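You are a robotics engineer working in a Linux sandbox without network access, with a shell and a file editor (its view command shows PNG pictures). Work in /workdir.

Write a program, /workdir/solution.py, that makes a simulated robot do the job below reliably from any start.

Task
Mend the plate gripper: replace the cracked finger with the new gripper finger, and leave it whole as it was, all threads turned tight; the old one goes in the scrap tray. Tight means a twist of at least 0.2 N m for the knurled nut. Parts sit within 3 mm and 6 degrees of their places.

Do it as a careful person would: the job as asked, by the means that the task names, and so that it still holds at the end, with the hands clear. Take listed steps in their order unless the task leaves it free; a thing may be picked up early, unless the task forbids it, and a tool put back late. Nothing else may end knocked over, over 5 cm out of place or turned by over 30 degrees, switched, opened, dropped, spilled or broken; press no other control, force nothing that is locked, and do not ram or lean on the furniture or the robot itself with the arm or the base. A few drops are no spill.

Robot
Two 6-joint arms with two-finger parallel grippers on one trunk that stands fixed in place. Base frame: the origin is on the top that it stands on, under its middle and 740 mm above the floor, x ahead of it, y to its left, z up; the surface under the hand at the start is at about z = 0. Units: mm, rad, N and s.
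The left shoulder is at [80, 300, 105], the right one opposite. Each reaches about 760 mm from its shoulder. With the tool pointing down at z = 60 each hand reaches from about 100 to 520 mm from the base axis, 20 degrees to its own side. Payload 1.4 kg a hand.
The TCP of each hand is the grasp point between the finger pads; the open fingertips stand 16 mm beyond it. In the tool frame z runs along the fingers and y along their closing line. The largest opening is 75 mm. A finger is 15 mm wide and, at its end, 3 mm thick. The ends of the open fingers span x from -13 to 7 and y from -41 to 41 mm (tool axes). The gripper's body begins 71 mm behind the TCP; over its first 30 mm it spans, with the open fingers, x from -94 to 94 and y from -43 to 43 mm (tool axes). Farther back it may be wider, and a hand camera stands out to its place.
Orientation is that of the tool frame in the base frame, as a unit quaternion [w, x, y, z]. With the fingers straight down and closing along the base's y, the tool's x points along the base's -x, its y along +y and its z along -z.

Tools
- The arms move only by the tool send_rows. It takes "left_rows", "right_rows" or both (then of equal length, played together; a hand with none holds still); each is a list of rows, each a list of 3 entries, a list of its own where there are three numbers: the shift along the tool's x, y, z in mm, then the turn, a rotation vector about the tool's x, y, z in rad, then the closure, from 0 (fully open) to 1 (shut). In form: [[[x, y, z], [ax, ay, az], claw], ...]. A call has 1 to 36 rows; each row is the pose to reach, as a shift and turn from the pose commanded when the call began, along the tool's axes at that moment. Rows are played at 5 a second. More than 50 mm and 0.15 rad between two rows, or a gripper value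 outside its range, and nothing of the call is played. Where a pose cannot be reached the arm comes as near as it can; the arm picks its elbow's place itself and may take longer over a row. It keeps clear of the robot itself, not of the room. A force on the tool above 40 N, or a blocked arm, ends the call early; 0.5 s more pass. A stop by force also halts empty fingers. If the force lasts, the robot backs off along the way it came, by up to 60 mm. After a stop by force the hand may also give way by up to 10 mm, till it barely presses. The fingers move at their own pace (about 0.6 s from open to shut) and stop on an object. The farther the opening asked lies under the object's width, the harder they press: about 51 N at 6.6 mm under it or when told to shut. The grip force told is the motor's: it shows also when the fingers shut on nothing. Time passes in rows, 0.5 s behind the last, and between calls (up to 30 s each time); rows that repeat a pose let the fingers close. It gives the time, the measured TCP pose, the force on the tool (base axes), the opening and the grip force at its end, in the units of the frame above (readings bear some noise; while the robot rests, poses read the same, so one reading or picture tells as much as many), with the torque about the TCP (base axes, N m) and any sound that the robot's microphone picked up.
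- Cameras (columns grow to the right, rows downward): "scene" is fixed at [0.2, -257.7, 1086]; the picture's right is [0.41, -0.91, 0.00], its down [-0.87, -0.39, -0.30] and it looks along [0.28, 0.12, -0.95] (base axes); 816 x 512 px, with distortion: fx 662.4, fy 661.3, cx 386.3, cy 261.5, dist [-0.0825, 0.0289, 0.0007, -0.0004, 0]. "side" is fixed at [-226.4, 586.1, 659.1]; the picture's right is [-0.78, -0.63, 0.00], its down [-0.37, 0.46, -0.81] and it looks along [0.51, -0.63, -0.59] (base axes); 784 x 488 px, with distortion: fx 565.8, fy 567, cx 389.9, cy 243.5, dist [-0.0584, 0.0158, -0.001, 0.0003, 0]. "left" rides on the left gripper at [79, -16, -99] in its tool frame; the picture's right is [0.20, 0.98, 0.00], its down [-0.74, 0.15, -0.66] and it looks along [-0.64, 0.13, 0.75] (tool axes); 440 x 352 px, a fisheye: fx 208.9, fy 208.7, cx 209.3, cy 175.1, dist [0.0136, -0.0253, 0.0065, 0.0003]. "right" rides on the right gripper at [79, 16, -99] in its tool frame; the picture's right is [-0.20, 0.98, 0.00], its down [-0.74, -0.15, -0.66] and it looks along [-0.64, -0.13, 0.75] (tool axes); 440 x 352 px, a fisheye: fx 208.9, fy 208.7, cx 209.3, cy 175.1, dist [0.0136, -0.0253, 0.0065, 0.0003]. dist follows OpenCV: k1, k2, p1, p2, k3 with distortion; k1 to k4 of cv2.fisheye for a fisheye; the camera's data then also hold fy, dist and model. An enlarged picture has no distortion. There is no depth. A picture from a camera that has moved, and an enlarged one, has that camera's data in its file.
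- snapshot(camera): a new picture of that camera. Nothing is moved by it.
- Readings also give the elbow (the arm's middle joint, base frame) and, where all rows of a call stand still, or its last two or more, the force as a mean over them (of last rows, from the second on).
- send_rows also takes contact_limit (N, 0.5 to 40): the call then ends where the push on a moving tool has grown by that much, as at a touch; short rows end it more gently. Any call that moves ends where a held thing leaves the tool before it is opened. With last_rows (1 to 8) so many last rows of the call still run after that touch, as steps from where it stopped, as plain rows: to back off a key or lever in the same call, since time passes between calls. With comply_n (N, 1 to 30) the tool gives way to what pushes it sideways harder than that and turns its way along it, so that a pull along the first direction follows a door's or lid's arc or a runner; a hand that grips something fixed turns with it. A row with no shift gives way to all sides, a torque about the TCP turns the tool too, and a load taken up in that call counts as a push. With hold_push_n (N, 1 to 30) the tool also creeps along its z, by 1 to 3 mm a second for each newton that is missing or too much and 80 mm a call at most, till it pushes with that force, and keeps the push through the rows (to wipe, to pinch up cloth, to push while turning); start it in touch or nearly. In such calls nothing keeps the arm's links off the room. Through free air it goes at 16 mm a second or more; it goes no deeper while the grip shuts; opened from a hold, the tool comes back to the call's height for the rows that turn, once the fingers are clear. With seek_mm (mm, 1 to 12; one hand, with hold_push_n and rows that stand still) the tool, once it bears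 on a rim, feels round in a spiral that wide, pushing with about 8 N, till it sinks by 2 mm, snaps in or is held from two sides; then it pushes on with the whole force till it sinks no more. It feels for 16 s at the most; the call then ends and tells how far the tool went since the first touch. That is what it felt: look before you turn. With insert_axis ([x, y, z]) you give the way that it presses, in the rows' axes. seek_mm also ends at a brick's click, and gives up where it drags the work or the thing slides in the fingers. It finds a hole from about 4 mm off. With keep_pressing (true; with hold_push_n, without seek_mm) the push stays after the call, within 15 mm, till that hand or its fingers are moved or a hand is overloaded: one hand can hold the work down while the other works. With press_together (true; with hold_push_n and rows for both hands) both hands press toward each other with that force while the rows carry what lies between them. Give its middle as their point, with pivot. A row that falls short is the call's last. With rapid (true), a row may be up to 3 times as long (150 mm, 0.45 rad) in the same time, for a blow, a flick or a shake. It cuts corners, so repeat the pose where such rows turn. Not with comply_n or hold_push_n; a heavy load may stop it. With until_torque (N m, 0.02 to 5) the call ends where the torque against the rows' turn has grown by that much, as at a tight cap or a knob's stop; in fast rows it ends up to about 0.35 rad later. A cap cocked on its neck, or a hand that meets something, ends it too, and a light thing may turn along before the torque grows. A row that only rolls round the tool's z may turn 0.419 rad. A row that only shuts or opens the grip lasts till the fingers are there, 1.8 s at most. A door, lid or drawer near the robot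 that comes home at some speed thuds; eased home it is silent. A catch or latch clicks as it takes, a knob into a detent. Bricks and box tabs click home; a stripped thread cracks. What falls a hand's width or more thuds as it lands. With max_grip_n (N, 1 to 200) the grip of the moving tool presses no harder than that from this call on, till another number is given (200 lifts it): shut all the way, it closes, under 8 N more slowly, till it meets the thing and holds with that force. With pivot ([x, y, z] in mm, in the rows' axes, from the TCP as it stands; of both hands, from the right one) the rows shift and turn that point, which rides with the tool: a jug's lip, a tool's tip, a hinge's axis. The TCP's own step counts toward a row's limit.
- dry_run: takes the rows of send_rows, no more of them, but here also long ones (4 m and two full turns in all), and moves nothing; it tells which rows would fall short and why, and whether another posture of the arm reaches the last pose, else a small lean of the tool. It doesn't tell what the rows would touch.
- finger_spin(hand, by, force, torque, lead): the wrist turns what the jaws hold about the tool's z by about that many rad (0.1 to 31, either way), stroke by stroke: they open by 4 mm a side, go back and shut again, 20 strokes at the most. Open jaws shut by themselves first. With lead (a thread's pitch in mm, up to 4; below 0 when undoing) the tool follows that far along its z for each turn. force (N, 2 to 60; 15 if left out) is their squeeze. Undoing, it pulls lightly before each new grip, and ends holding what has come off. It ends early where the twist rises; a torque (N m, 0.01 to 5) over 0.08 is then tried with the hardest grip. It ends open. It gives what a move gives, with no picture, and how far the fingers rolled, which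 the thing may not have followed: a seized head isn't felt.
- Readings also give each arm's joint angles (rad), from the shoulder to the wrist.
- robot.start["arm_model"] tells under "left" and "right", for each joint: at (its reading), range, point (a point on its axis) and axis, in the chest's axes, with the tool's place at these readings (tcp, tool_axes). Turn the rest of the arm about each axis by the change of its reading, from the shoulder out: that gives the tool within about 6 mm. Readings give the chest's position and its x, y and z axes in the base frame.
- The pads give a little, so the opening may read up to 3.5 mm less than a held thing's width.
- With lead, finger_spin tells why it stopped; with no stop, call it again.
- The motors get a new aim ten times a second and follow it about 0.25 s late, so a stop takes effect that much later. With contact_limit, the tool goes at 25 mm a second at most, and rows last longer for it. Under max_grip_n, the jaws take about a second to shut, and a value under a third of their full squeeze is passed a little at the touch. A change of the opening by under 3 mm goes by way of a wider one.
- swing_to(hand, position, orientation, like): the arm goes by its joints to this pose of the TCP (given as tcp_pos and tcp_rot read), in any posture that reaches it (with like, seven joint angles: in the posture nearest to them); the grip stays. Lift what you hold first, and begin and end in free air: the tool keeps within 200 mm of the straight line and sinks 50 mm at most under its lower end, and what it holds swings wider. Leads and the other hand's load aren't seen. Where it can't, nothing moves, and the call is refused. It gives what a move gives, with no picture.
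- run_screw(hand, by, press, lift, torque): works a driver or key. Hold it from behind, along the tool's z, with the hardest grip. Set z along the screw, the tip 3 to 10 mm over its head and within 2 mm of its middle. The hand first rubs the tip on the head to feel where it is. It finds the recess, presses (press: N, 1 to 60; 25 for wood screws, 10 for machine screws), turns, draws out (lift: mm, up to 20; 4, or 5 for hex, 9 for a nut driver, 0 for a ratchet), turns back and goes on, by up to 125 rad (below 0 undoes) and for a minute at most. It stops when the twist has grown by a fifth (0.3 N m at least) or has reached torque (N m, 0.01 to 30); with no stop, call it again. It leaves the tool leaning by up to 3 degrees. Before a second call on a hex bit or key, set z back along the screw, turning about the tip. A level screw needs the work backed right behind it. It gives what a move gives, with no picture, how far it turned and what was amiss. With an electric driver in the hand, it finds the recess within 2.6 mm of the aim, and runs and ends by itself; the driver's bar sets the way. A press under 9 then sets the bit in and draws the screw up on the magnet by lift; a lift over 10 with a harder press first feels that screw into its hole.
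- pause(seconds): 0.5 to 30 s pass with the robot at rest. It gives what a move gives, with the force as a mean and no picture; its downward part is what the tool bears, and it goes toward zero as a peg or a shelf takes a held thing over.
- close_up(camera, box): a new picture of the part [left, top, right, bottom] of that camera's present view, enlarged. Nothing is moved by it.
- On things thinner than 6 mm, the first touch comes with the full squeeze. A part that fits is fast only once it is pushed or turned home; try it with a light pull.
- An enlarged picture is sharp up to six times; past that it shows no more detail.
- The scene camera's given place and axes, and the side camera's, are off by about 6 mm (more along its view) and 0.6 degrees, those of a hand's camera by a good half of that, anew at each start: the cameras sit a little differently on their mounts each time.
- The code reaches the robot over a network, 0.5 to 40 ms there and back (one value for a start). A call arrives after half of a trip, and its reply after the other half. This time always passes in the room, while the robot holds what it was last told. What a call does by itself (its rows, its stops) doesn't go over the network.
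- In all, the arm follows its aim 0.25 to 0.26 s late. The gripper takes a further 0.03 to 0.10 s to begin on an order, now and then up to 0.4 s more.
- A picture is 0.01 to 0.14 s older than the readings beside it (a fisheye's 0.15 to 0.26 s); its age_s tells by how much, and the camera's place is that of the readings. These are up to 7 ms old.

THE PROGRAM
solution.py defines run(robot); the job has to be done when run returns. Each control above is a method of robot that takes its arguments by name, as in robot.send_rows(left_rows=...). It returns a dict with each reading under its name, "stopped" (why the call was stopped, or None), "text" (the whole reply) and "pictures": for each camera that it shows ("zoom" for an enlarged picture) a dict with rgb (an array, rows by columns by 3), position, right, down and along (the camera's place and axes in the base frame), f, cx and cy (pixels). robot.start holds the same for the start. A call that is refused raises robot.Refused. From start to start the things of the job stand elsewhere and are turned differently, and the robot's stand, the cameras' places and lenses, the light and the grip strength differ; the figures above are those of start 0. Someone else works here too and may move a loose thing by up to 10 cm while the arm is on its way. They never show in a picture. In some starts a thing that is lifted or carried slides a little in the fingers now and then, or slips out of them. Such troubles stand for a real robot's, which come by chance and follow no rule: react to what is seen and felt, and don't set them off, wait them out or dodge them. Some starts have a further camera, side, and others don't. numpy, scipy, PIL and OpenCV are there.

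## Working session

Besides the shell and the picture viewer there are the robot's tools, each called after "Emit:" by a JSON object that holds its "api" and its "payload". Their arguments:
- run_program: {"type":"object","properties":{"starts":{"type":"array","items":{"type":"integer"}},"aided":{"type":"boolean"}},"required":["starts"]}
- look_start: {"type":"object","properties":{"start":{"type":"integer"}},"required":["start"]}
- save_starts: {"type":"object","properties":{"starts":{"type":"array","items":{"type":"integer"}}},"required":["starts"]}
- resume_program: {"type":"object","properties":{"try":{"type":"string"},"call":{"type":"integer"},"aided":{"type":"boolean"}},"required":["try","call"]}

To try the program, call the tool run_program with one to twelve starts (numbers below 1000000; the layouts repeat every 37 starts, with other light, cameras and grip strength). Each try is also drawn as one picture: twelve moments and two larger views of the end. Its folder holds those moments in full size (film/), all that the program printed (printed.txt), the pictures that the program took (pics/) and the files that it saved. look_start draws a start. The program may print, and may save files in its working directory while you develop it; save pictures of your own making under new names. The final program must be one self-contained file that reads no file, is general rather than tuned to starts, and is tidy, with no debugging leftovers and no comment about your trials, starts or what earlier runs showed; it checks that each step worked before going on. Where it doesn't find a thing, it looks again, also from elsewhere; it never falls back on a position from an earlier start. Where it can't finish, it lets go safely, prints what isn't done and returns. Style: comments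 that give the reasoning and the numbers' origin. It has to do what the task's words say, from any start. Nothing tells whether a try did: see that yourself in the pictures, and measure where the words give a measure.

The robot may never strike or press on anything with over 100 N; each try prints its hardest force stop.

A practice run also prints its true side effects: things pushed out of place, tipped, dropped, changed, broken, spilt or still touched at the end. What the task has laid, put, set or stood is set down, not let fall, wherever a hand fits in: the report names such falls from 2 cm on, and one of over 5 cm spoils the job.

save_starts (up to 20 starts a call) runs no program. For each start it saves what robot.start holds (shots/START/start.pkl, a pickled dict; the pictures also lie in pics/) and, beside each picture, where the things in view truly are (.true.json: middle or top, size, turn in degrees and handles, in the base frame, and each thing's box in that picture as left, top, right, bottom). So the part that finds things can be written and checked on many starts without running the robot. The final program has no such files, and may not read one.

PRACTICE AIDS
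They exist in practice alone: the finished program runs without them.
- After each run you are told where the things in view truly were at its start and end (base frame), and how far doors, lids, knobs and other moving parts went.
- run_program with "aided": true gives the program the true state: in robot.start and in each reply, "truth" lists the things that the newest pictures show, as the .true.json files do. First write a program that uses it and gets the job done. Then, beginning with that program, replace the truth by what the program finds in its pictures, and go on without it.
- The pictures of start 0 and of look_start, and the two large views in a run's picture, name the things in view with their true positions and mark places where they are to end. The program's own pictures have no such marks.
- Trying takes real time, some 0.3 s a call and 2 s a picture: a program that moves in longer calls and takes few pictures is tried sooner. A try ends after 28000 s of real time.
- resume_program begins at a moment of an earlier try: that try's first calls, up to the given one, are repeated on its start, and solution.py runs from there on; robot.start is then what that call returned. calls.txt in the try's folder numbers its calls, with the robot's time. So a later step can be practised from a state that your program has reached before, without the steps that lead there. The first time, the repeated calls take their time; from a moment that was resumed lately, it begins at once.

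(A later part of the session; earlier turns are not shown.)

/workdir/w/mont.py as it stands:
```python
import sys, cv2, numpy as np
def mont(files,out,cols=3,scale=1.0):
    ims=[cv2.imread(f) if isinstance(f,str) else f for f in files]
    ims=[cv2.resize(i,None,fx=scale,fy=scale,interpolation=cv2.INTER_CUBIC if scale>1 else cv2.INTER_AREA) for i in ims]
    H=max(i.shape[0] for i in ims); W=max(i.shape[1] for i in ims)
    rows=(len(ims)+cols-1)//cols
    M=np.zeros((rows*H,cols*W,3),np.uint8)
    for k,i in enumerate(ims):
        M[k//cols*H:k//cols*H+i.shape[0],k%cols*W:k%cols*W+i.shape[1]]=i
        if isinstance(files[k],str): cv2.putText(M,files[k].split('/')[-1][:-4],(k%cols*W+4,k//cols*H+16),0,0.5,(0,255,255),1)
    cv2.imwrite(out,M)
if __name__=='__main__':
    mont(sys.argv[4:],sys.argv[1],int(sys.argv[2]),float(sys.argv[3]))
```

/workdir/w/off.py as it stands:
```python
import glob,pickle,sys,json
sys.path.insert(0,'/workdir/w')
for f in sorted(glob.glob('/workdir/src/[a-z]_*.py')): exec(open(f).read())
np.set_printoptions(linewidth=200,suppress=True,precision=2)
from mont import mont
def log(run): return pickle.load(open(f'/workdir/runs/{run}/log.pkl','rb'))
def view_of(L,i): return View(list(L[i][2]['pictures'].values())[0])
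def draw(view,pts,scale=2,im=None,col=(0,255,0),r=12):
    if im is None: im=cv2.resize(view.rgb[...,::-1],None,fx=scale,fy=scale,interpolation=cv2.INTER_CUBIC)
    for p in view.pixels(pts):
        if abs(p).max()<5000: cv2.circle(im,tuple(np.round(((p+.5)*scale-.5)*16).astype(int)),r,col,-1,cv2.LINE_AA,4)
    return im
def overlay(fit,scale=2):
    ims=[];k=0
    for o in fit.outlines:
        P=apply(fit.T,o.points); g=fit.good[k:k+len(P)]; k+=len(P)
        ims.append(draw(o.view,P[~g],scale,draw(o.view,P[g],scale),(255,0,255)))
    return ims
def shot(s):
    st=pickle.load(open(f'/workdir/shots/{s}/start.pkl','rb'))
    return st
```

View /workdir/runs/062_start1072/film.png

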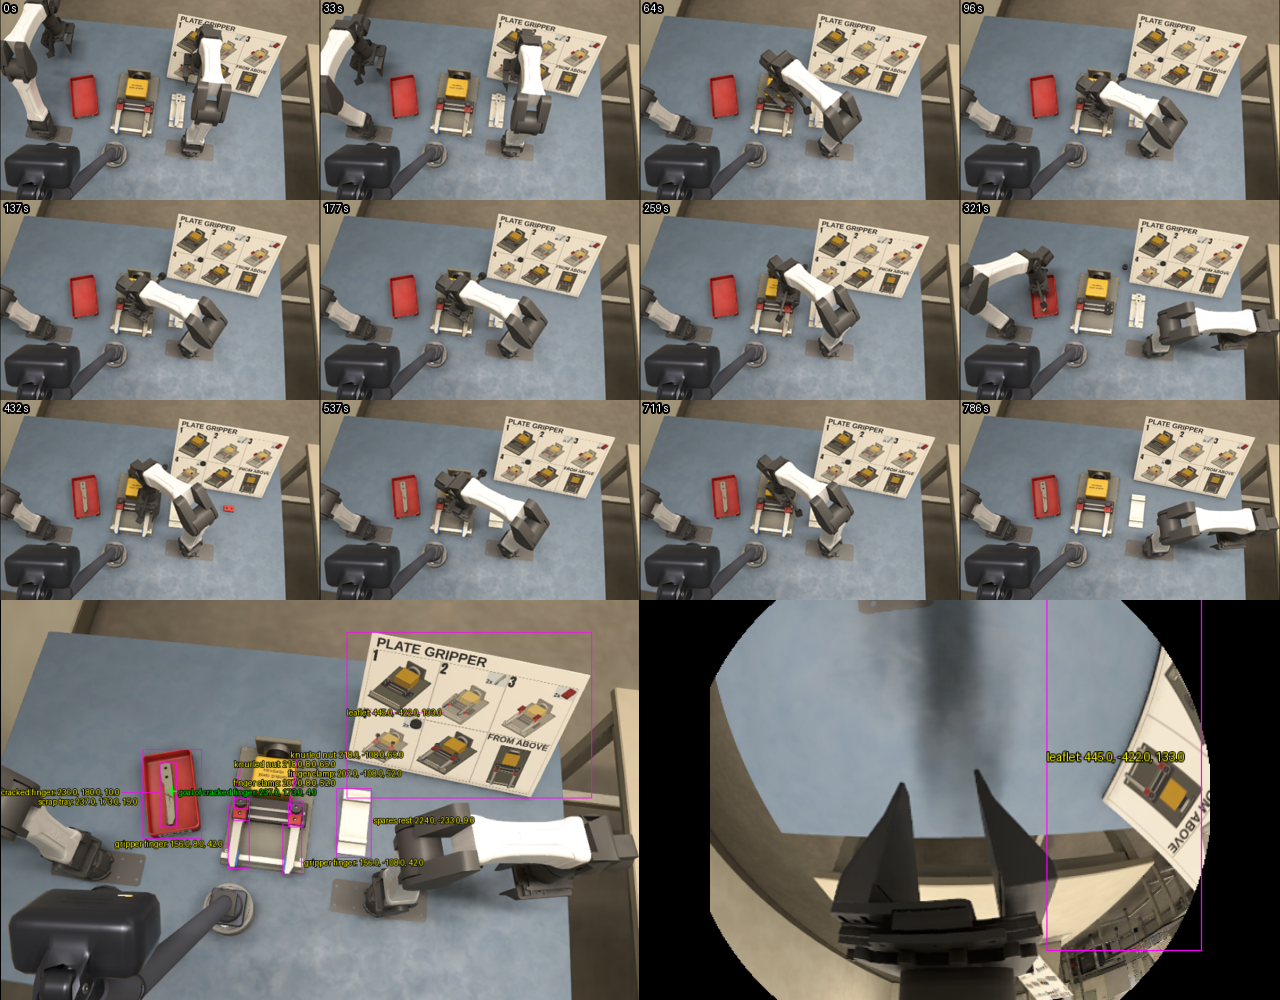

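View /workdir/runs/062_start1083/film.png

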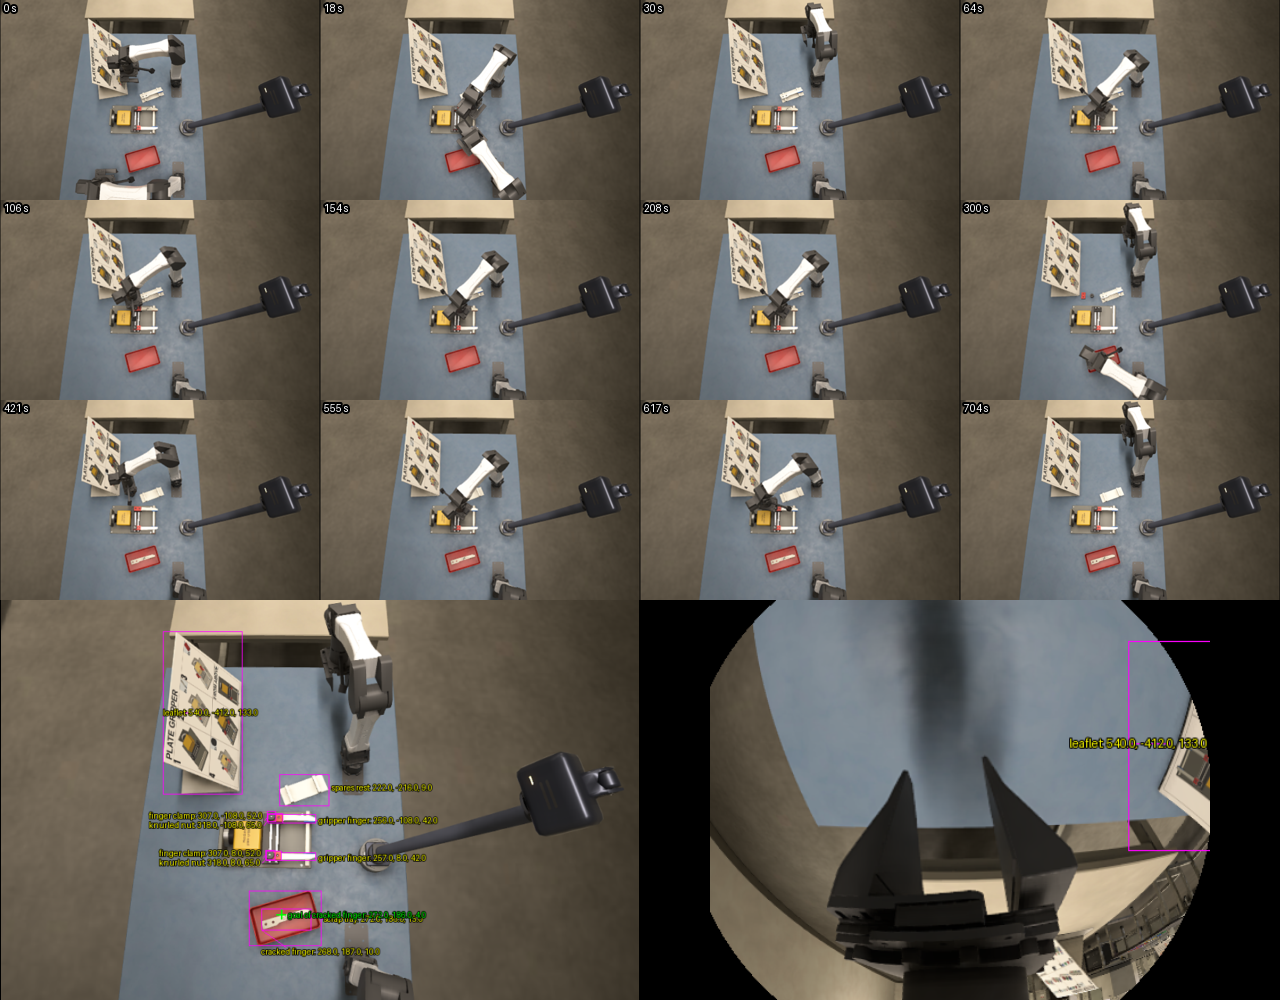

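```bash
cd /workdir && sed -n 1,45p src/e_eyes.py; sed -n 120,290p src/e_eyes.py; grep -n -i -A14 "def leaflet\|^LEAFLET" src/c_models.py; grep -n -A16 "def body_solids" src/c_models.py
```

```text
# ---------------------------------------------------------------- looking

def table_colour(view, camera):
    uv = view.pixels(apply(inv(camera), TABLE_GRID))
    columns, rows = uv[view.shows(uv)].astype(int).T
    return np.median(view.rgb[rows, columns], axis=0)


def spots(view, camera, colour, size):
    """The pixels round which a patch of that colour, about size mm wide, is likeliest.
    Light and glare change how far a colour lies from the table's, but hardly in which direction."""
    way = tone(colour, 0.75) - tone(TABLE, 0.75)  # brightness counts less than hue
    seen = (tone(view.rgb, 0.75) - tone(table_colour(view, camera), 0.75)) / norm(way)
    along = seen @ unit(way)
    like = np.maximum(np.minimum(along, 1) - norm(seen - along[..., None] * unit(way), axis=-1), 0)
    return peaks(like, size * view.f / camera[2, 3])


def peaks(picture, size):
    soft = cv2.GaussianBlur(picture, (0, 0), max(0.8, size / 3), borderType=cv2.BORDER_CONSTANT)
    width = 2 * int(max(size / 2, 4)) + 1
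    rows, columns = np.nonzero((soft >= cv2.dilate(soft, np.ones((width, width)))) & (soft > 0.03))
    return np.c_[columns, rows][np.argsort(-soft[rows, columns])]


def on_level(view, camera, uv, height):
    """Where the ray of a pixel meets a level plane; camera is the camera's true pose."""
    ray = camera[:3, :3] @ view.rays(uv)[0]
    return camera[:3, 3] + ray * (height - camera[2, 3]) / min(ray[2], -1e-3)


def convincing(fit, thing, share):
    """Does a fit have the thing's colours, that share of its outline, and more than a scrap of it in sight?"""
    scrap = min(len(thing.shape.points) / 12, np.ptp(thing.shape.corners[:, 0]))  # a round thing shows few of its edges
    return fit.hued and fit.share > share and fit.count > scrap


# The part of the table that the arms can work on.
TABLE_GRID = np.array([[x, y, 0] for x in range(80, 561, 20) for y in range(-480, 481, 20)], float)
CHANGE = 0.08   # in log colour; the scene's grain makes less than that
JAW_ROOM = 18   # 9 mm a side allow for the arm's errors away from the plate gripper
TIGHT_ROOM = 8  # will do for a part that the hand's camera has just measured
STEEPEST = 0.72  # a tool that leans so far keeps its body 9 mm above the table that the nut lies on

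class Bench:
    """What is known of the things on the table, and the ways of finding out more."""

    def __init__(self, robot):
        self.robot = robot
        self.arms = [Arm(robot, "right"), Arm(robot, "left")]
        self.unit = Thing("plate gripper", unit_solids(), 3.0)
        self.rest = Thing("spares rest", rest_solids(), 3.0, 1)
        self.tray = Thing("scrap tray", tray_solids(), 4.0, 2)
        self.leaflet = Thing("leaflet", leaflet_solids(), 10.0, 15)
        self.fixtures = Thing("robot", robot_solids(), 50.0, 10)
        self.fixtures.T = np.eye(4)
        # The jaws' tips are 14 mm beyond the TCP: they stay 4.5 mm above the nut's underside and 2 mm
        # above the clamp's. A finger is best held at its centre of mass, and deep in the jaws where there
        # is room below it.
        quarter, ends = np.pi / 2, (0, np.pi)
        self.nut, self.other_nut = Nut("knurled nut", 0), Nut("other knurled nut", SPAN)
        self.clamp = Part("clamp", clamp_solids(), RED[0], flat(0, 0, CLAMP_SEAT), (0, quarter),
                          [(PIN / 2, 0, CLAMP_THICK / 2)], [11.3], [ends, (quarter, -quarter)])
        holds = [(x, y, FINGER_THICK / 2) for x, y in ((-57.5, -2), (-70, -2), (-48, -2), (-88, -1.5), (HEAD, 0))]
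        self.old, self.new = [
            Part(name, finger_solids(body, pad), body[0], flat(0, 0, FINGER_SEAT), (0, quarter, -quarter, np.pi),
                 holds, [3, 10.8], [ends])
            for name, body, pad in (("cracked finger", STEEL, BROWN), ("new finger", WHITE, BLUE))]
        self.parts = [self.nut, self.clamp, self.old, self.new]
        self.things = [self.unit, self.other_nut, self.fixtures, self.leaflet, self.tray, self.rest] + self.parts
        self.missing = set()  # the things that were not where they were thought to be
        self.scene = View(robot.start["pictures"]["scene"])
        self.overhead = self.scene.pose  # the scene camera's true pose
        self.first_scene = self.scene    # what later pictures are compared with

    def seat(self, part):
        return self.unit.T @ part.seat

    def on_stud(self, T):
        return norm((T - self.unit.T)[:2, 3]) < 5 and FINGER_SEAT - 5 < T[2, 3] < STUD_TOP + 5

    def seated(self, part, height=0.0):
        """Is it on its stud and its pin, and down to that height? The nut is round, so its yaw doesn't count."""
        off = twist(inv(raised(self.seat(part), height)) @ part.where())
        return norm(off[:2]) < 2.5 and off[2] < 2 and (tilt(part.where()) if part is self.nut else norm(off[3:])) < 0.07

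    def standing(self, besides=None):
        return [t for t in self.things if t.T is not None and not t.holder and t is not besides]

    def around(self, camera, subject, arm=None):
        """What may hide the subject or lie behind it, in the axes of an arm's camera or the scene's."""
        back = inv(camera)
        others = [(t.shape, back @ t.where()) for t in self.things
                  if t.T is not None and t not in (subject, self.fixtures)]
        if arm:
            return others + [(Shape(jaw_solids(arm.opening) + PALM, 500), inv(arm.eye))]
        return others + [(Shape(a.solids(), 500), back) for a in self.arms]

    def picture(self, camera):
        return View(self.robot.snapshot(camera=camera)["pictures"][camera])

    def enlarged(self, points, arm=None, grain=0.67):
        """An enlarged picture of some points, given in the axes of an arm's camera or the scene's, with
        pixels grain mm wide. Finer ones would only show what the solids leave out, such as the nut's knurls."""
        lens = arm.lens if arm else self.scene
        size, uv = np.array(lens.rgb.shape[1::-1]), lens.pixels(points)
        low = np.clip(uv.min(0) - 20, 0, size - 70)
        box = np.r_[low, np.clip(uv.max(0) + 20, low + 70, size)].astype(int).tolist()
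        picture = self.robot.close_up(camera=arm.side if arm else "scene", box=box)["pictures"]["zoom"]
        return View(picture, points[:, 2].mean() / grain)

    # -- with the scene camera

    def hunt(self, thing, shape, point, stances, reach, mask=None):
        """The best fit of a shape within reach mm of a point, at any yaw, and within 2 px of a mask of the
        scene's picture. A stance is its pose about that point."""
        back = inv(self.overhead)
        radius = norm(apply(stances[0], shape.corners)[:, :2], axis=1).max()
        view = self.enlarged(apply(back, point + lathe(0, 0, (radius + reach / 2, 0))))
        if mask is not None:
            view.confine(self.scene, cv2.dilate(mask, np.ones((5, 5))))
        # One of the guesses has its ends within 4.5 px, and its edges' direction within 0.1 rad.
        n = max(int(np.pi * radius * view.f / (4.5 * norm(apply(back, point)))) + 1, 32)
        places = [back @ flat(*point, 2 * np.pi * k / n) for k in range(n)]
        # The camera's given place is off by about 8 mm and 0.01 rad until the plate gripper has been seen.
        spread = [20, 20, 8, 0.01, 0.01, 0.2] if thing is self.unit else [20, 20, 2, 0.01, 0.01, 0.2]
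        others, up = self.around(self.overhead, thing), self.overhead[2, :3]
        return best_of(best_fit(view, shape, [T @ stance for T in places], places[0], reach, spread, others, up)
                       for stance in stances)

    def search(self, thing, colour, size, mark, reach, shape=None):
        """Finds a thing that stands on the table by a patch of colour, size mm wide, at its point mark."""
        view = self.picture("scene")
        parts = [part.shape for part in self.parts]  # they may lie on it
        others = [other for other in self.around(self.overhead, thing) if other[0] not in parts]
        best, tried = None, 0
        for uv in spots(view, self.overhead, colour, size):
            point = on_level(view, self.overhead, uv, mark[2])
            patch = view.rays(uv + lattice(2, 1) * size / 5 * view.f / self.overhead[2, 3])
            hidden = np.isfinite(cast(others, patch, self.overhead[2, :3])[0]).mean()
            if hidden > 0.75 or norm((TABLE_GRID - point)[:, :2], axis=1).min() > 150:
                continue
            fit, tried = self.hunt(thing, shape or thing.shape, point, [pose(-np.array(mark))], reach), tried + 1
            # The thing itself shows over half of its outline, and anything else under a third or only a scrap.
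            if fit and fit.share > 0.42 and fit.count > 50 and (best is None or fit.worth > best.worth):
                best = fit
            if tried == 10 or best and best.share > 0.6:
                break
        if best:
            thing.T = self.rested(thing, self.overhead @ best.T)
            if thing is self.unit:
                self.overhead = thing.T @ inv(best.T)
        return best is not None

    def find_unit(self):
        whole = self.unit.solids + [(apply(part.seat, corners), colours) for part in (
            self.old, self.clamp, self.nut, self.other_nut) for corners, colours in part.solids]
        return self.search(self.unit, YELLOW[0], 80, (72, SPAN / 2, 62), 30, Shape(whole, 10))

    def find_leaflet(self):
        return self.search(self.leaflet, PAPER, 250, (-20, 0, 135), 150)

    def find_tray(self):
        return self.search(self.tray, RED[0], 110, (0, 0, 15), 40)

    def find_rest(self):
        return self.search(self.rest, WHITE[0], 60, (0, 0, 5), 45)

    def find_spare(self):
        """The new finger belongs on the rest's rails; if it isn't there, the bench round it is searched."""
        if not self.find_rest():
            return False
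        fit = self.hunt(self.new, self.new.shape, self.rest.T[:3, 3] + [0, 0, REST_TOP], self.new.stances[:1], 10)
        if fit and fit.share > 0.4:
            self.new.T = self.overhead @ fit.T
            return True
        return self.find_part(self.new, raised(self.rest.T, REST_TOP) @ self.new.stances[0])

    def rested(self, part, T, may_roll=True):
        """Where a part comes to lie that is let down at pose T: its middle sinks as low as it can."""
        if part not in self.parts:
            return flat(*T[:2, 3], 0, heading(T))
        if self.on_stud(T) and T[2, 2] > 0.9:
            return T
        middle, points = apply(T, part.shape.middle), apply(T, part.shape.points)
        aside, level = points[:, :2] - middle[:2], turn([0, 0, heading(T)])
        # Seen from far above, and 2 mm within its outline, lest it is hung on something that it lies next to.
        above = pose((*middle[:2], 1e4))
        rays = unit(np.c_[aside - 2 * unit(aside), np.full(len(points), -1e4)])
        under = [(t.shape, inv(above) @ t.T) for t in self.standing(part) if t is not self.fixtures]
        ground = np.maximum(1e4 + cast(under, rays, np.array([0, 0, 1]))[0] * rays[:, 2], 0)
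        lifts = np.c_[np.ones(len(points)), aside @ level[:2, :2]]  # of each point, by a rise and by two slopes
        rise, along, across = linprog([1, 0, 0], -lifts, points[:, 2] - ground,
                                      bounds=[(None, None), (-0.6, 0.6), (-0.6 * may_roll, 0.6 * may_roll)]).x
        return pose(middle + [0, 0, rise], turn(level @ np.arctan([across, -along, 0]))) @ pose(-middle) @ T

    def tumbled(self, part, T):
        """The ways in which a part may lie along the line of pose T, also leaning on something next to it."""
        x, y, _ = apply(T, part.shape.middle)
        leans = (0, 0.5, -0.5) if self.room(apply(T, part.shape.points), part) < 10 else (0,)
        return [self.rested(part, flat(x, y, 0, heading(T) + yaw) @ part.lying(roll_of(stance) + lean), lean == 0)
                for yaw in (0, np.pi) for stance in part.stances for lean in leans]

    def confirm(self, thing, guesses, slant=0.02):
        """The best fit of a thing in the scene's picture, within 12 mm of one of some poses."""
        back = inv(self.overhead)
        frame = back @ flat(*apply(guesses[0], thing.shape.middle), heading(guesses[0]))
        view = self.enlarged(np.vstack([apply(back @ T, thing.shape.corners) for T in guesses]))
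        fit = best_fit(view, thing.plain, [back @ T for T in guesses], frame, 12, [8, 8, 2, slant, slant / 2, 0.1],
                       self.around(self.overhead, thing), self.overhead[2, :3], most=10)
        return fit if fit and convincing(fit, thing, 0.5) else None

    def possible(self, part, view, change):
        """The mask of where a part can be: where the scene has changed by more than a thin line, or where
116:def leaflet_solids():
117-    """An A3 board that leans back on a stand; x points away from the reader."""
118-    board = [[x, y, z] for x, z in ((-94, 2), (-91, 0), (50, 267), (53, 265)) for y in (-210, 210)]
119-    stand = [[x, y, z] for x, z in ((-88, 0), (96, 0), (30, 215)) for y in (-150, 150)]
120-    return [(np.array(board, float), (PAPER, PAPER)), (np.array(stand, float), (TABLE, TABLE))]
121-
122-
123-def robot_solids():
124-    """The robot's post, the plates that its arms stand on, and the room round their bases that the
125-    arms themselves keep out of; in the base frame."""
126-    return [(lathe(0, 0, (42, 0), (42, 30)), PLATE), (lathe(0, 0, (25, 30), (25, 300)), GRIPPER)] + [
127-        solid for y in (-300, 300) for solid in ((box(25, 97, y - 100, y + 100, 0, 12), PLATE),
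128-                                                 (lathe(60, y, (68, 0), (68, 220)), GRIPPER))]
129-
130-
144:def body_solids(eye):
145-    """The gripper's body as the task gives it, and its camera, at eye, on a stalk."""
146-    camera = np.vstack([box(-17, 17, -17, 17, -17, 17) + eye, [[0, 0, -190]]])
147-    return [(box(-94, 22, -50, 50, -190, -71), GRIPPER), (camera, GRIPPER)]
148-
```

```bash
cd /workdir && ls w; ls shots | tr '\n' ' '; cat w/cases.py; cat w/tcases.py; nproc
```

```text
Ta.npy
Ts.npy
_c.py
a.png
allnut.sh
ba.pkl
ba.py
build.sh
calls.py
cam.py
cases
cases.py
cases2.py
clean_048.py
devbase.py
devhook.py
disc.pkl
dr.py
drops.py
e1.py
ed.py
keep
kin.py
m.png
m0.png
m1.png
m2.png
mock.py
model.py
mont.py
nut_059.pkl
nut_up.pkl
nuts.py
o.png
o1.txt
o2.txt
o3.txt
o4.txt
o5.txt
off.py
plot.py
replay.py
rp.py
sm.py
src_bak1
src_bak10
src_bak11
src_bak2
src_bak3
src_bak4
src_bak5
src_bak6
src_bak7
src_bak8
src_bak9
sum.py
t1.py
t10.py
t11.py
t12.py
t13.py
t14.py
t15.py
t16.py
t17.py
t18.py
t19.py
t2.py
t20.py
t21.py
t22.py
t23.py
t24.py
t25.py
t26.py
t27.py
t3.py
t31.py
t4.py
t40.py
t41.py
t42.py
t43.py
t44.py
t45.py
t46.py
t47.py
t48.py
t49.py
t5.py
t50.py
t51.py
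t52.py
t53.py
t54.py
t55.py
t56.py
t57.py
t58.py
t59.py
t6.py
t60.py
t61.py
t62.py
t63.py
t64.py
t65.py
t66.py
t67.py
t68.py
t69.py
t7.py
t70.py
t71.py
t72.py
t73.py
t74.py
t75.py
t76.py
t8.py
t9.py
tcases.py
trace.py
track.py
trk.py
x1.py
x2.py
x3.py
x30.py
x31.py
x32.py
x33.py
x34.py
x35.py
x36.py
x37.py
x38.py
x39.py
x4.py
x40.py
x5.py
x6.py
x7.py
x8.py
x9.py
xlib.py
y1.py
y2.py
y3.py
y4.py
0 1 10 11 12 13 14 15 16 17 18 19 2 20 21 22 23 24 25 26 27 28 29 3 30 31 32 33 34 35 36 4 5 6 8 9 # cuts the scene-camera searches out of dev logs, for offline use
import sys,re
exec(open('/workdir/w/replay.py').read())
os.makedirs('/workdir/w/cases',exist_ok=True)
for d in sorted(glob.glob('/workdir/runs/'+sys.argv[1]+'*')):
    L=pickle.load(open(d+'/log.pkl','rb')); lines=open(d+'/trace.txt').read().split('\n')
    scenes=[i for i,e in enumerate(L) if e[0]=='snapshot' and e[1]['camera']=='scene']
    first_hand=next(i for i,e in enumerate(L) if e[0]=='close_up' and e[1]['camera']!='scene')
    s0=max(i for i in scenes if i<first_hand)
    zs=lambda a,b:[L[i][2]['pictures']['zoom'] for i in range(a,b+1) if L[i][0]=='close_up' and L[i][1]['camera']=='scene']
    cases=[]; idx=0
    for l in lines:
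        m=re.search(r'fit\d+ \[(\d+)\]',l)
        if m: idx=int(m[1])
        if l.strip().startswith('find_part') and idx>s0:
            name=l.split('find_part')[1].split(':')[0].strip(); s=max(i for i in scenes if i<=idx)
            mv=max(i for i in range(s) if isinstance(L[i][2],dict) and 'left_joint angles' in L[i][2])
            key=l[l.rfind('(['):]
            if sum(c['line'].endswith(key.strip()) for c in cases)<1+('False' in l):
                cases.append(dict(name=name,line=l.strip(),scene=L[s][2]['pictures']['scene'],zooms=zs(s-4,idx),things=L[s][2]['_things'],truth=L[s][2].get('truth'),
                              read={k:v for k,v in L[mv][2].items() if k!='pictures'}))
    mv=max(i for i in range(s0) if 'left_joint angles' in L[i][2])
    pickle.dump(dict(start=L[0][2],scene=L[s0][2]['pictures']['scene'],zooms=zs(1,s0),read={k:v for k,v in L[mv][2].items() if k!='pictures'},cases=cases),open('/workdir/w/cases/'+d.split('/')[-1]+'.pkl','wb'))
    print(d,len(cases)); del L
import sys,re
exec(open('/workdir/w/replay.py').read())
class Case(Fake):
    def __init__(s,d): s.start=d['start']; s.n=0
    def at(s,c): s.scene=c['scene']; s.view=View(s.scene); s.zooms=sorted(c['zooms'],key=lambda p:p['f'])
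def load(f):
    d=pickle.load(open(f,'rb')); r=Case(d); j=Job(r); r.at(d)
    for a in j.arms: a.read(d['read'])
    j.find_unit()
    for p in (j.nut,j.other_nut,j.clamp,j.old): p.T=j.seat(p)
    j.find_leaflet(),j.find_tray(),j.find_spare(); j.first_scene=j.picture('scene')
    for p in j.parts: p.first_place=p.centre(); p.first_pose=p.T
    return d,r,j
def enter(r,j,c):
    r.at(c)
    for a in j.arms: a.read(c['read'])
    W=dict(c['things']); corr=j.unit.T@inv(W['plate gripper'])
    for t in j.things:
        if t.name in W and t is not j.fixtures: t.T=None if W[t.name] is None else corr@W[t.name]
    return next(p for p in j.parts if p.name==c['name'])
if __name__=='__main__' and len(sys.argv)>2:
  if len(sys.argv)>3: verbose()
  for f in sorted(glob.glob('/workdir/w/cases/'+sys.argv[1]+'*')):
    if not any(sys.argv[2] in c['name'] for c in pickle.load(open(f,'rb'))['cases']): continue
    d,r,j=load(f)
    for c in d['cases']:
        if sys.argv[2] not in c['name']: continue
        p=enter(r,j,c); t=time.time(); last=[]
        c0=Bench.mistaken
        def mk(s,part,fit,m):
            b=c0(s,part,fit,m)
            if not b: last.append(fit)
            return b
        Bench.mistaken=mk; ok=j.find_part(p,p.T); Bench.mistaken=c0
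        sh=[('%.2f/%d'%(x.share,x.count)) for x in last if np.allclose(j.overhead@x.T,p.T)]
        print(f.split('/')[-1][:-4],p.name[:3],ok and (p.centre().round().tolist(),round(np.degrees(heading(p.T))),round(np.degrees(roll_of(p.T)))),sh[:1],'%.0fs'%(time.time()-t),'| was',re.sub(r'array|\.0|\.(?=[,\]])|[()]|,| {2,}','',c['line'].split(':')[1]),flush=True)
2
```

```bash
cd /workdir && ls runs/062_start1072/pics | head -40 | grep png | tr '\n' ' '; P=runs/062_start1072/pics; Q=runs/062_start1083/pics; python3 w/mont.py /tmp/m.png 3 0.7 $P/007_scene.png $P/008_zoom.png $P/009_zoom.png $P/010_zoom.png $Q/015_scene.png $Q/020_scene.png
```

```text
000_left.png 000_right.png 000_scene.png 000_side.png 005_scene.png 006_zoom.png 007_scene.png 008_zoom.png 009_zoom.png 011_zoom.png 016_scene.png 017_zoom.png 018_scene.png 019_zoom.png 020_zoom.png 021_zoom.png 022_zoom.png 024_scene.png 025_zoom.png 029_right.png [ WARN:0@0.043] global loadsave.cpp:275 findDecoder imread_('runs/062_start1072/pics/010_zoom.png'): can't open/read file: check file path/integrity
Traceback (most recent call last):
  File "/workdir/w/mont.py", line 13, in <module>
    mont(sys.argv[4:],sys.argv[1],int(sys.argv[2]),float(sys.argv[3]))
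    ~~~~^^^^^^^^^^^^^^^^^^^^^^^^^^^^^^^^^^^^^^^^^^^^^^^^^^^^^^^^^^^^^^
  File "/workdir/w/mont.py", line 4, in mont
    ims=[cv2.resize(i,None,fx=scale,fy=scale,interpolation=cv2.INTER_CUBIC if scale>1 else cv2.INTER_AREA) for i in ims]
         ~~~~~~~~~~^^^^^^^^^^^^^^^^^^^^^^^^^^^^^^^^^^^^^^^^^^^^^^^^^^^^^^^^^^^^^^^^^^^^^^^^^^^^^^^^^^^^^^^
cv2.error: OpenCV(4.12.0) /io/opencv/modules/imgproc/src/resize.cpp:4208: error: (-215:Assertion failed) !ssize.empty() in function 'resize'
```

View /tmp/m.png

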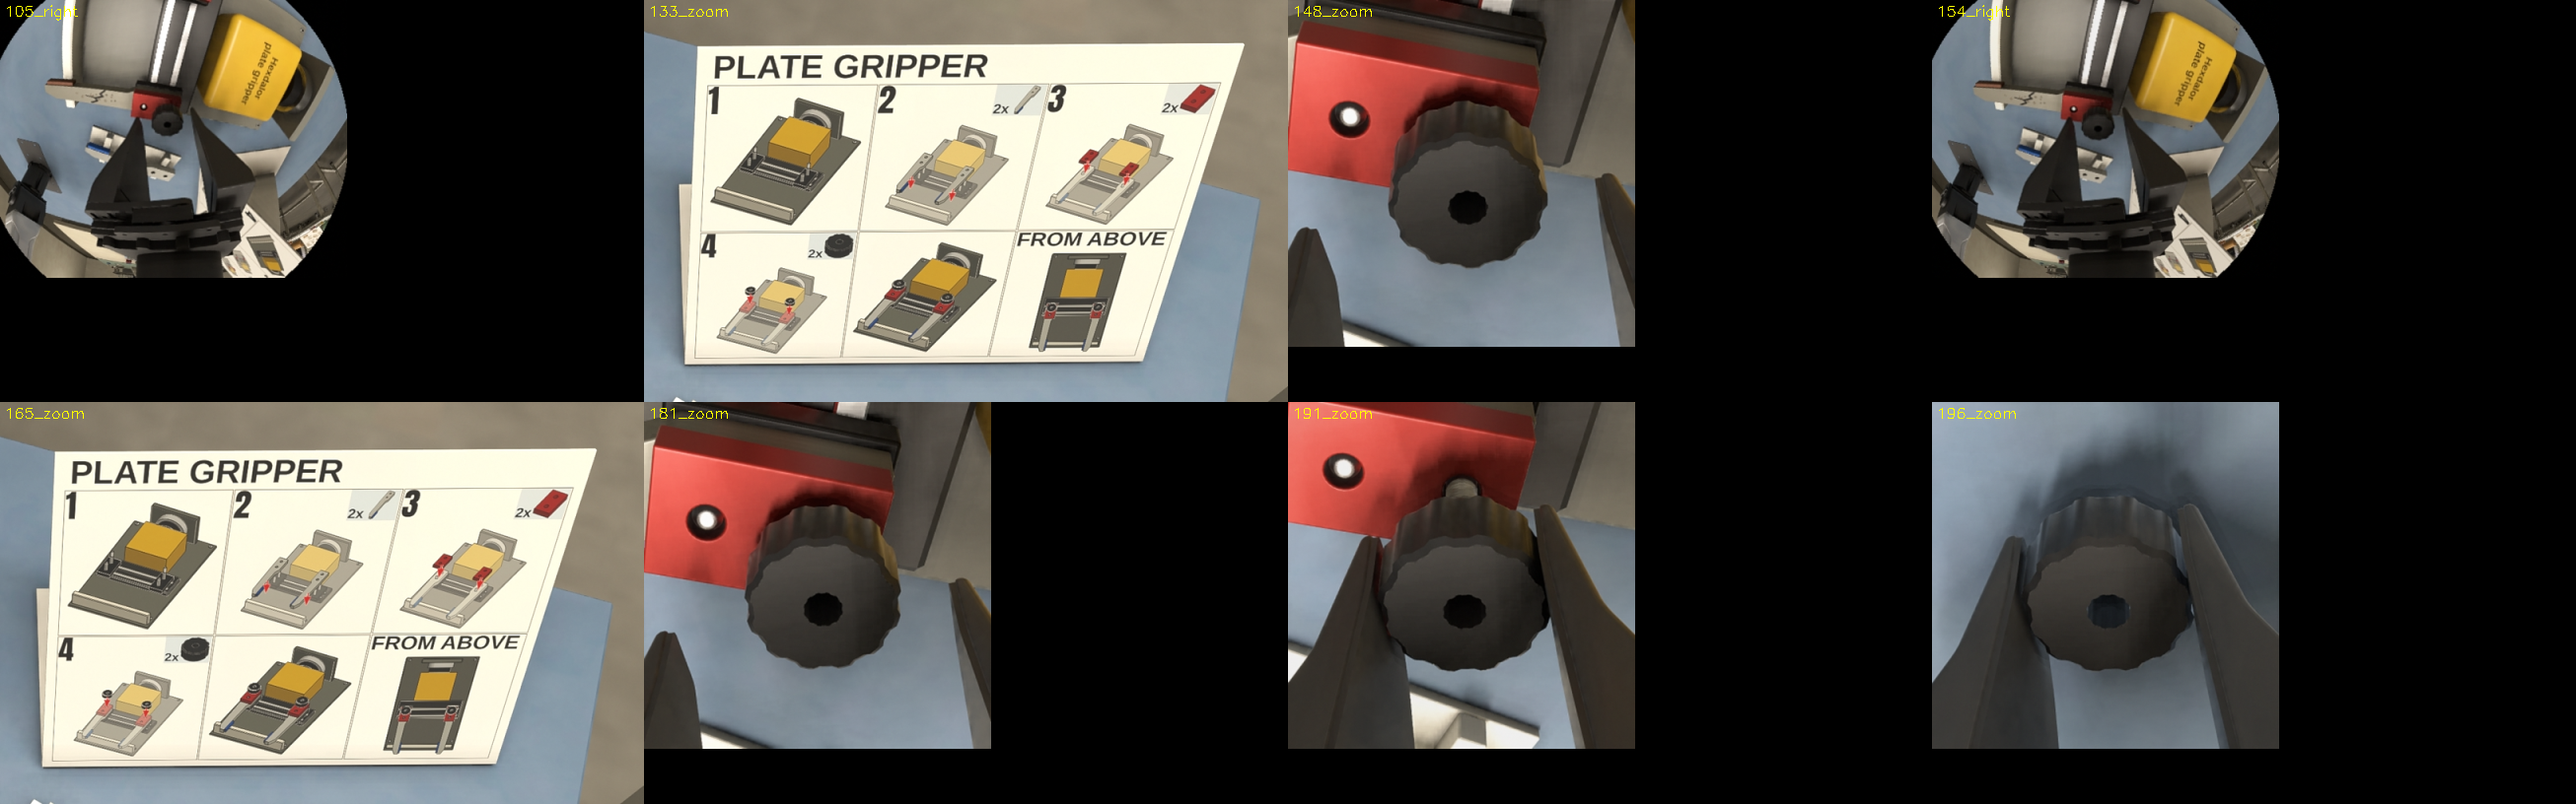

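```bash
cd /workdir && P=runs/062_start1072/pics; Q=runs/062_start1083/pics; python3 w/mont.py /tmp/m.png 3 0.6 $P/007_scene.png $P/008_zoom.png $P/009_zoom.png $P/011_zoom.png $Q/007_scene.png $Q/020_scene.png; cat w/replay.py; cat $P/007_scene.json; echo; cat $P/008_zoom.json; ls runs | tr '\n' ' ' | cut -c1-3000
```

```text
# offline stand-in for the scene camera, built from the pictures that a try saved
exec(open('/workdir/w/off.py').read())
import os,time
class Fake:
    Refused=RuntimeError
    def __init__(s,D,layout):
        s.D=D+'/'; s.start=shot(layout); s.start['pictures']={c:s.pic('000_'+c) for c in ('scene','left','right')}; s.n=0
    def pic(s,n):
        p=json.load(open(s.D+n+'.json')); p['rgb']=cv2.imread(s.D+n+'.png')[...,::-1].copy(); return p
    def at(s,scene,a,b):
        s.scene=s.pic('%03d_scene'%scene); s.view=View(s.scene)
        z=[s.pic(f[:-4]) for f in os.listdir(s.D) if f.endswith('zoom.png') and a<=int(f.split('_')[0])<=b]
        s.zooms=sorted([p for p in z if p['position']==s.scene['position']],key=lambda p:p['f'])
    def snapshot(s,camera): return dict(pictures=dict(scene=s.scene))
    def close_up(s,camera,box):
        s.n+=1
        l,t,r,b=box; k=min(816/(r-l),510/(b-t)); f=s.view.f*k; ray=s.view.rays([(l+r)/2,(t+b)/2])[0]
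        cx,cy=407.5-f*ray[0]/ray[2],254.5-f*ray[1]/ray[2]
        x,y=np.meshgrid((np.arange(816)-cx)/f,(np.arange(510)-cy)/f)
        uv=s.view.pixels(np.stack([x,y,x*0+1],-1)).astype(np.float32); rgb=cv2.remap(s.scene['rgb'],uv[...,0],uv[...,1],cv2.INTER_CUBIC)
        for z in s.zooms:
            u,v=(x*z['f']+z['cx']).astype(np.float32),(y*z['f']+z['cy']).astype(np.float32); m=(u>1)&(u<814)&(v>1)&(v<508)
            if m.any(): rgb[m]=cv2.remap(z['rgb'],u,v,cv2.INTER_CUBIC)[m]
        return dict(pictures=dict(zoom=dict({k:s.scene[k] for k in('position','right','down','along')},rgb=rgb,f=f,cx=cx,cy=cy)))
def prepared(D,layout,scenes,last):
    r=Fake(D,layout); j=Job(r)
    for a in j.arms: a.q=a.joints(flat(*a.base,np.sign(a.base[1])*1.4)@downward((220,0,130)))
    r.at(scenes,1,last)
    print(j.find_unit(),end=' ')
    for p in (j.nut,j.other_nut,j.clamp,j.old): p.T=j.seat(p)
    print(j.find_leaflet(),j.find_tray(),j.find_spare()); j.first_scene=j.picture('scene')
    for p in j.parts: p.first_place=p.centre(); p.first_pose=p.T
    return r,j
def desc(j,part,fit):
    if fit is None: return None
    T=j.overhead@fit.T
    return '%s head %.0f roll %.0f slope %.0f share %.2f/%d hued %d'%(apply(T,part.shape.middle).round(),np.degrees(heading(T)),np.degrees(roll_of(T)),np.degrees(np.arcsin(T[2,0])),fit.share,fit.count,fit.hued)
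def verbose():
    h,c,cl=Bench.hunt,Bench.confirm,Bench.clues
    def hunt(s,th,sh,point,*a,**k):
        f=h(s,th,sh,point,*a,**k); print(' hunt',np.round(point),'->',desc(s,th,f)); return f
    def confirm(s,th,g,*a,**k):
        f=c(s,th,g,*a,**k); print('   confirm',desc(s,th,f)); return f
    def clues(s,*a):
        p=cl(s,*a); print(' clues',[tuple(x.round().astype(int).tolist()) for x in p]); return p
    Bench.hunt,Bench.confirm,Bench.clues=hunt,confirm,clues
{"position": [-147.2, -166.1, 1070.5], "right": [0.1194, -0.9928, 0.0], "down": [-0.9318, -0.112, -0.3452], "along": [0.3427, 0.0412, -0.9385], "f": 662.4, "cx": 386.3, "cy": 261.5, "fy": 661.3, "dist": [-0.0825, 0.0289, 0.0007, -0.0004, 0], "model": "radial", "age_s": 0.121}
{"position": [-147.2, -166.1, 1070.5], "right": [0.1194, -0.9928, 0.0], "down": [-0.9318, -0.112, -0.3452], "along": [0.3427, 0.0412, -0.9385], "f": 1175.5, "cx": 14.9, "cy": 485.5, "age_s": 0.104}003_start0 004_start0 005_start0 006_start0 006_start5 007_start0 008_start0 009_start0 010_start0 011_start0 012_start0 013_start0 014_start0 015_start0 016_start0 017_start0 017_start33 018_start33 019_start33 020_start33 021_start33 022_start33 023_start33 024_start16 025_start16 026_start16 027_start0 027_start3 028_start5 029_start5 030_start0 030_start1 030_start28 030_start3 031_start0 031_start11 031_start18 031_start21 031_start22 031_start24 031_start27 031_start28 031_start3 031_start35 031_start36 031_start6 032_start0 032_start11 032_start18 032_start22 032_start27 032_start35 033_start0 034_start1 034_start2 034_start21 034_start22 034_start24 034_start28 034_start3 034_start36 034_start4 034_start6 035_start2 035_start21 035_start28 035_start4 036_start1 036_start21 036_start4 037_start2 037_start28 037_start4 038_start11 038_start2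 038_start21 038_start22 038_start4 038_start6 039_start2 039_start22 039_start4 040_start39 040_start40 040_start43 040_start48 040_start55 040_start58 040_start59 040_start61 040_start64 040_start65 040_start72 040_start73 041_start3 041_start58 041_start59 042_start111 042_start112 042_start113 042_start114 042_start115 042_start116 042_start117 042_start119 042_start120 042_start121 042_start122 043_start114 043_start124 043_start125 043_start126 043_start127 043_start128 043_start129 043_start130 043_start131 043_start132 043_start151 043_start188 044_start133 044_start134 044_start136 044_start137 044_start138 044_start139 044_start140 044_start141 044_start142 044_start143 044_start144 044_start151 045_start145 045_start146 045_start147 045_start148 045_start149 045_start150 045_start151 045_start152 045_start153 045_start154 045_start188 045_start225 046_start139 046_start151 046_start156 046_start157 046_start158 046_start159 046_start188 046_start225 046_start262 046_start299 047_start139 047_start151 047_start157 047_start159 047_start188 047_start262 047_start299 048_start1000 048_start1001 048_start1002 048_start1003 048_start1004 048_start1005 048_start1007 048_start1008 048_start1009 048_start1010 049_start1004 049_start1010 050_start1010 051_start1000 051_start1001 051_start1002 051_start1005 051_start1010 051_start139 051_start142 051_start151 052_start1012 052_start1013 052_start1014 052_start1015 052_start1016 052_start1017 052_start1018 052_start1019 052_start1020 052_start1021 052_start1022 052_start1023 053_start1024 053_start1025 053_start1026 053_start1027 053_start1028 053_start1029 053_start1030 053_start1031 053_start1032 053_start1033 053_start1034 053_start1035 054_start1024 054_start1030 054_start14 054_start2 054_start22 054_start9 055_start1024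 055_start1030 055_start2 055_start22 055_start5 055_start9 056_start1036 056_start1037 056_start1038 056_start1039 056_start1040 056_start1041 056_start1042 056_start1044 056_start1045 056_start1046 056_start1061 056_start1067 057_start1043 057_start1047 057_start1049 057_start1050 057_start1051 057_start1052 057_start1053 057_start
```

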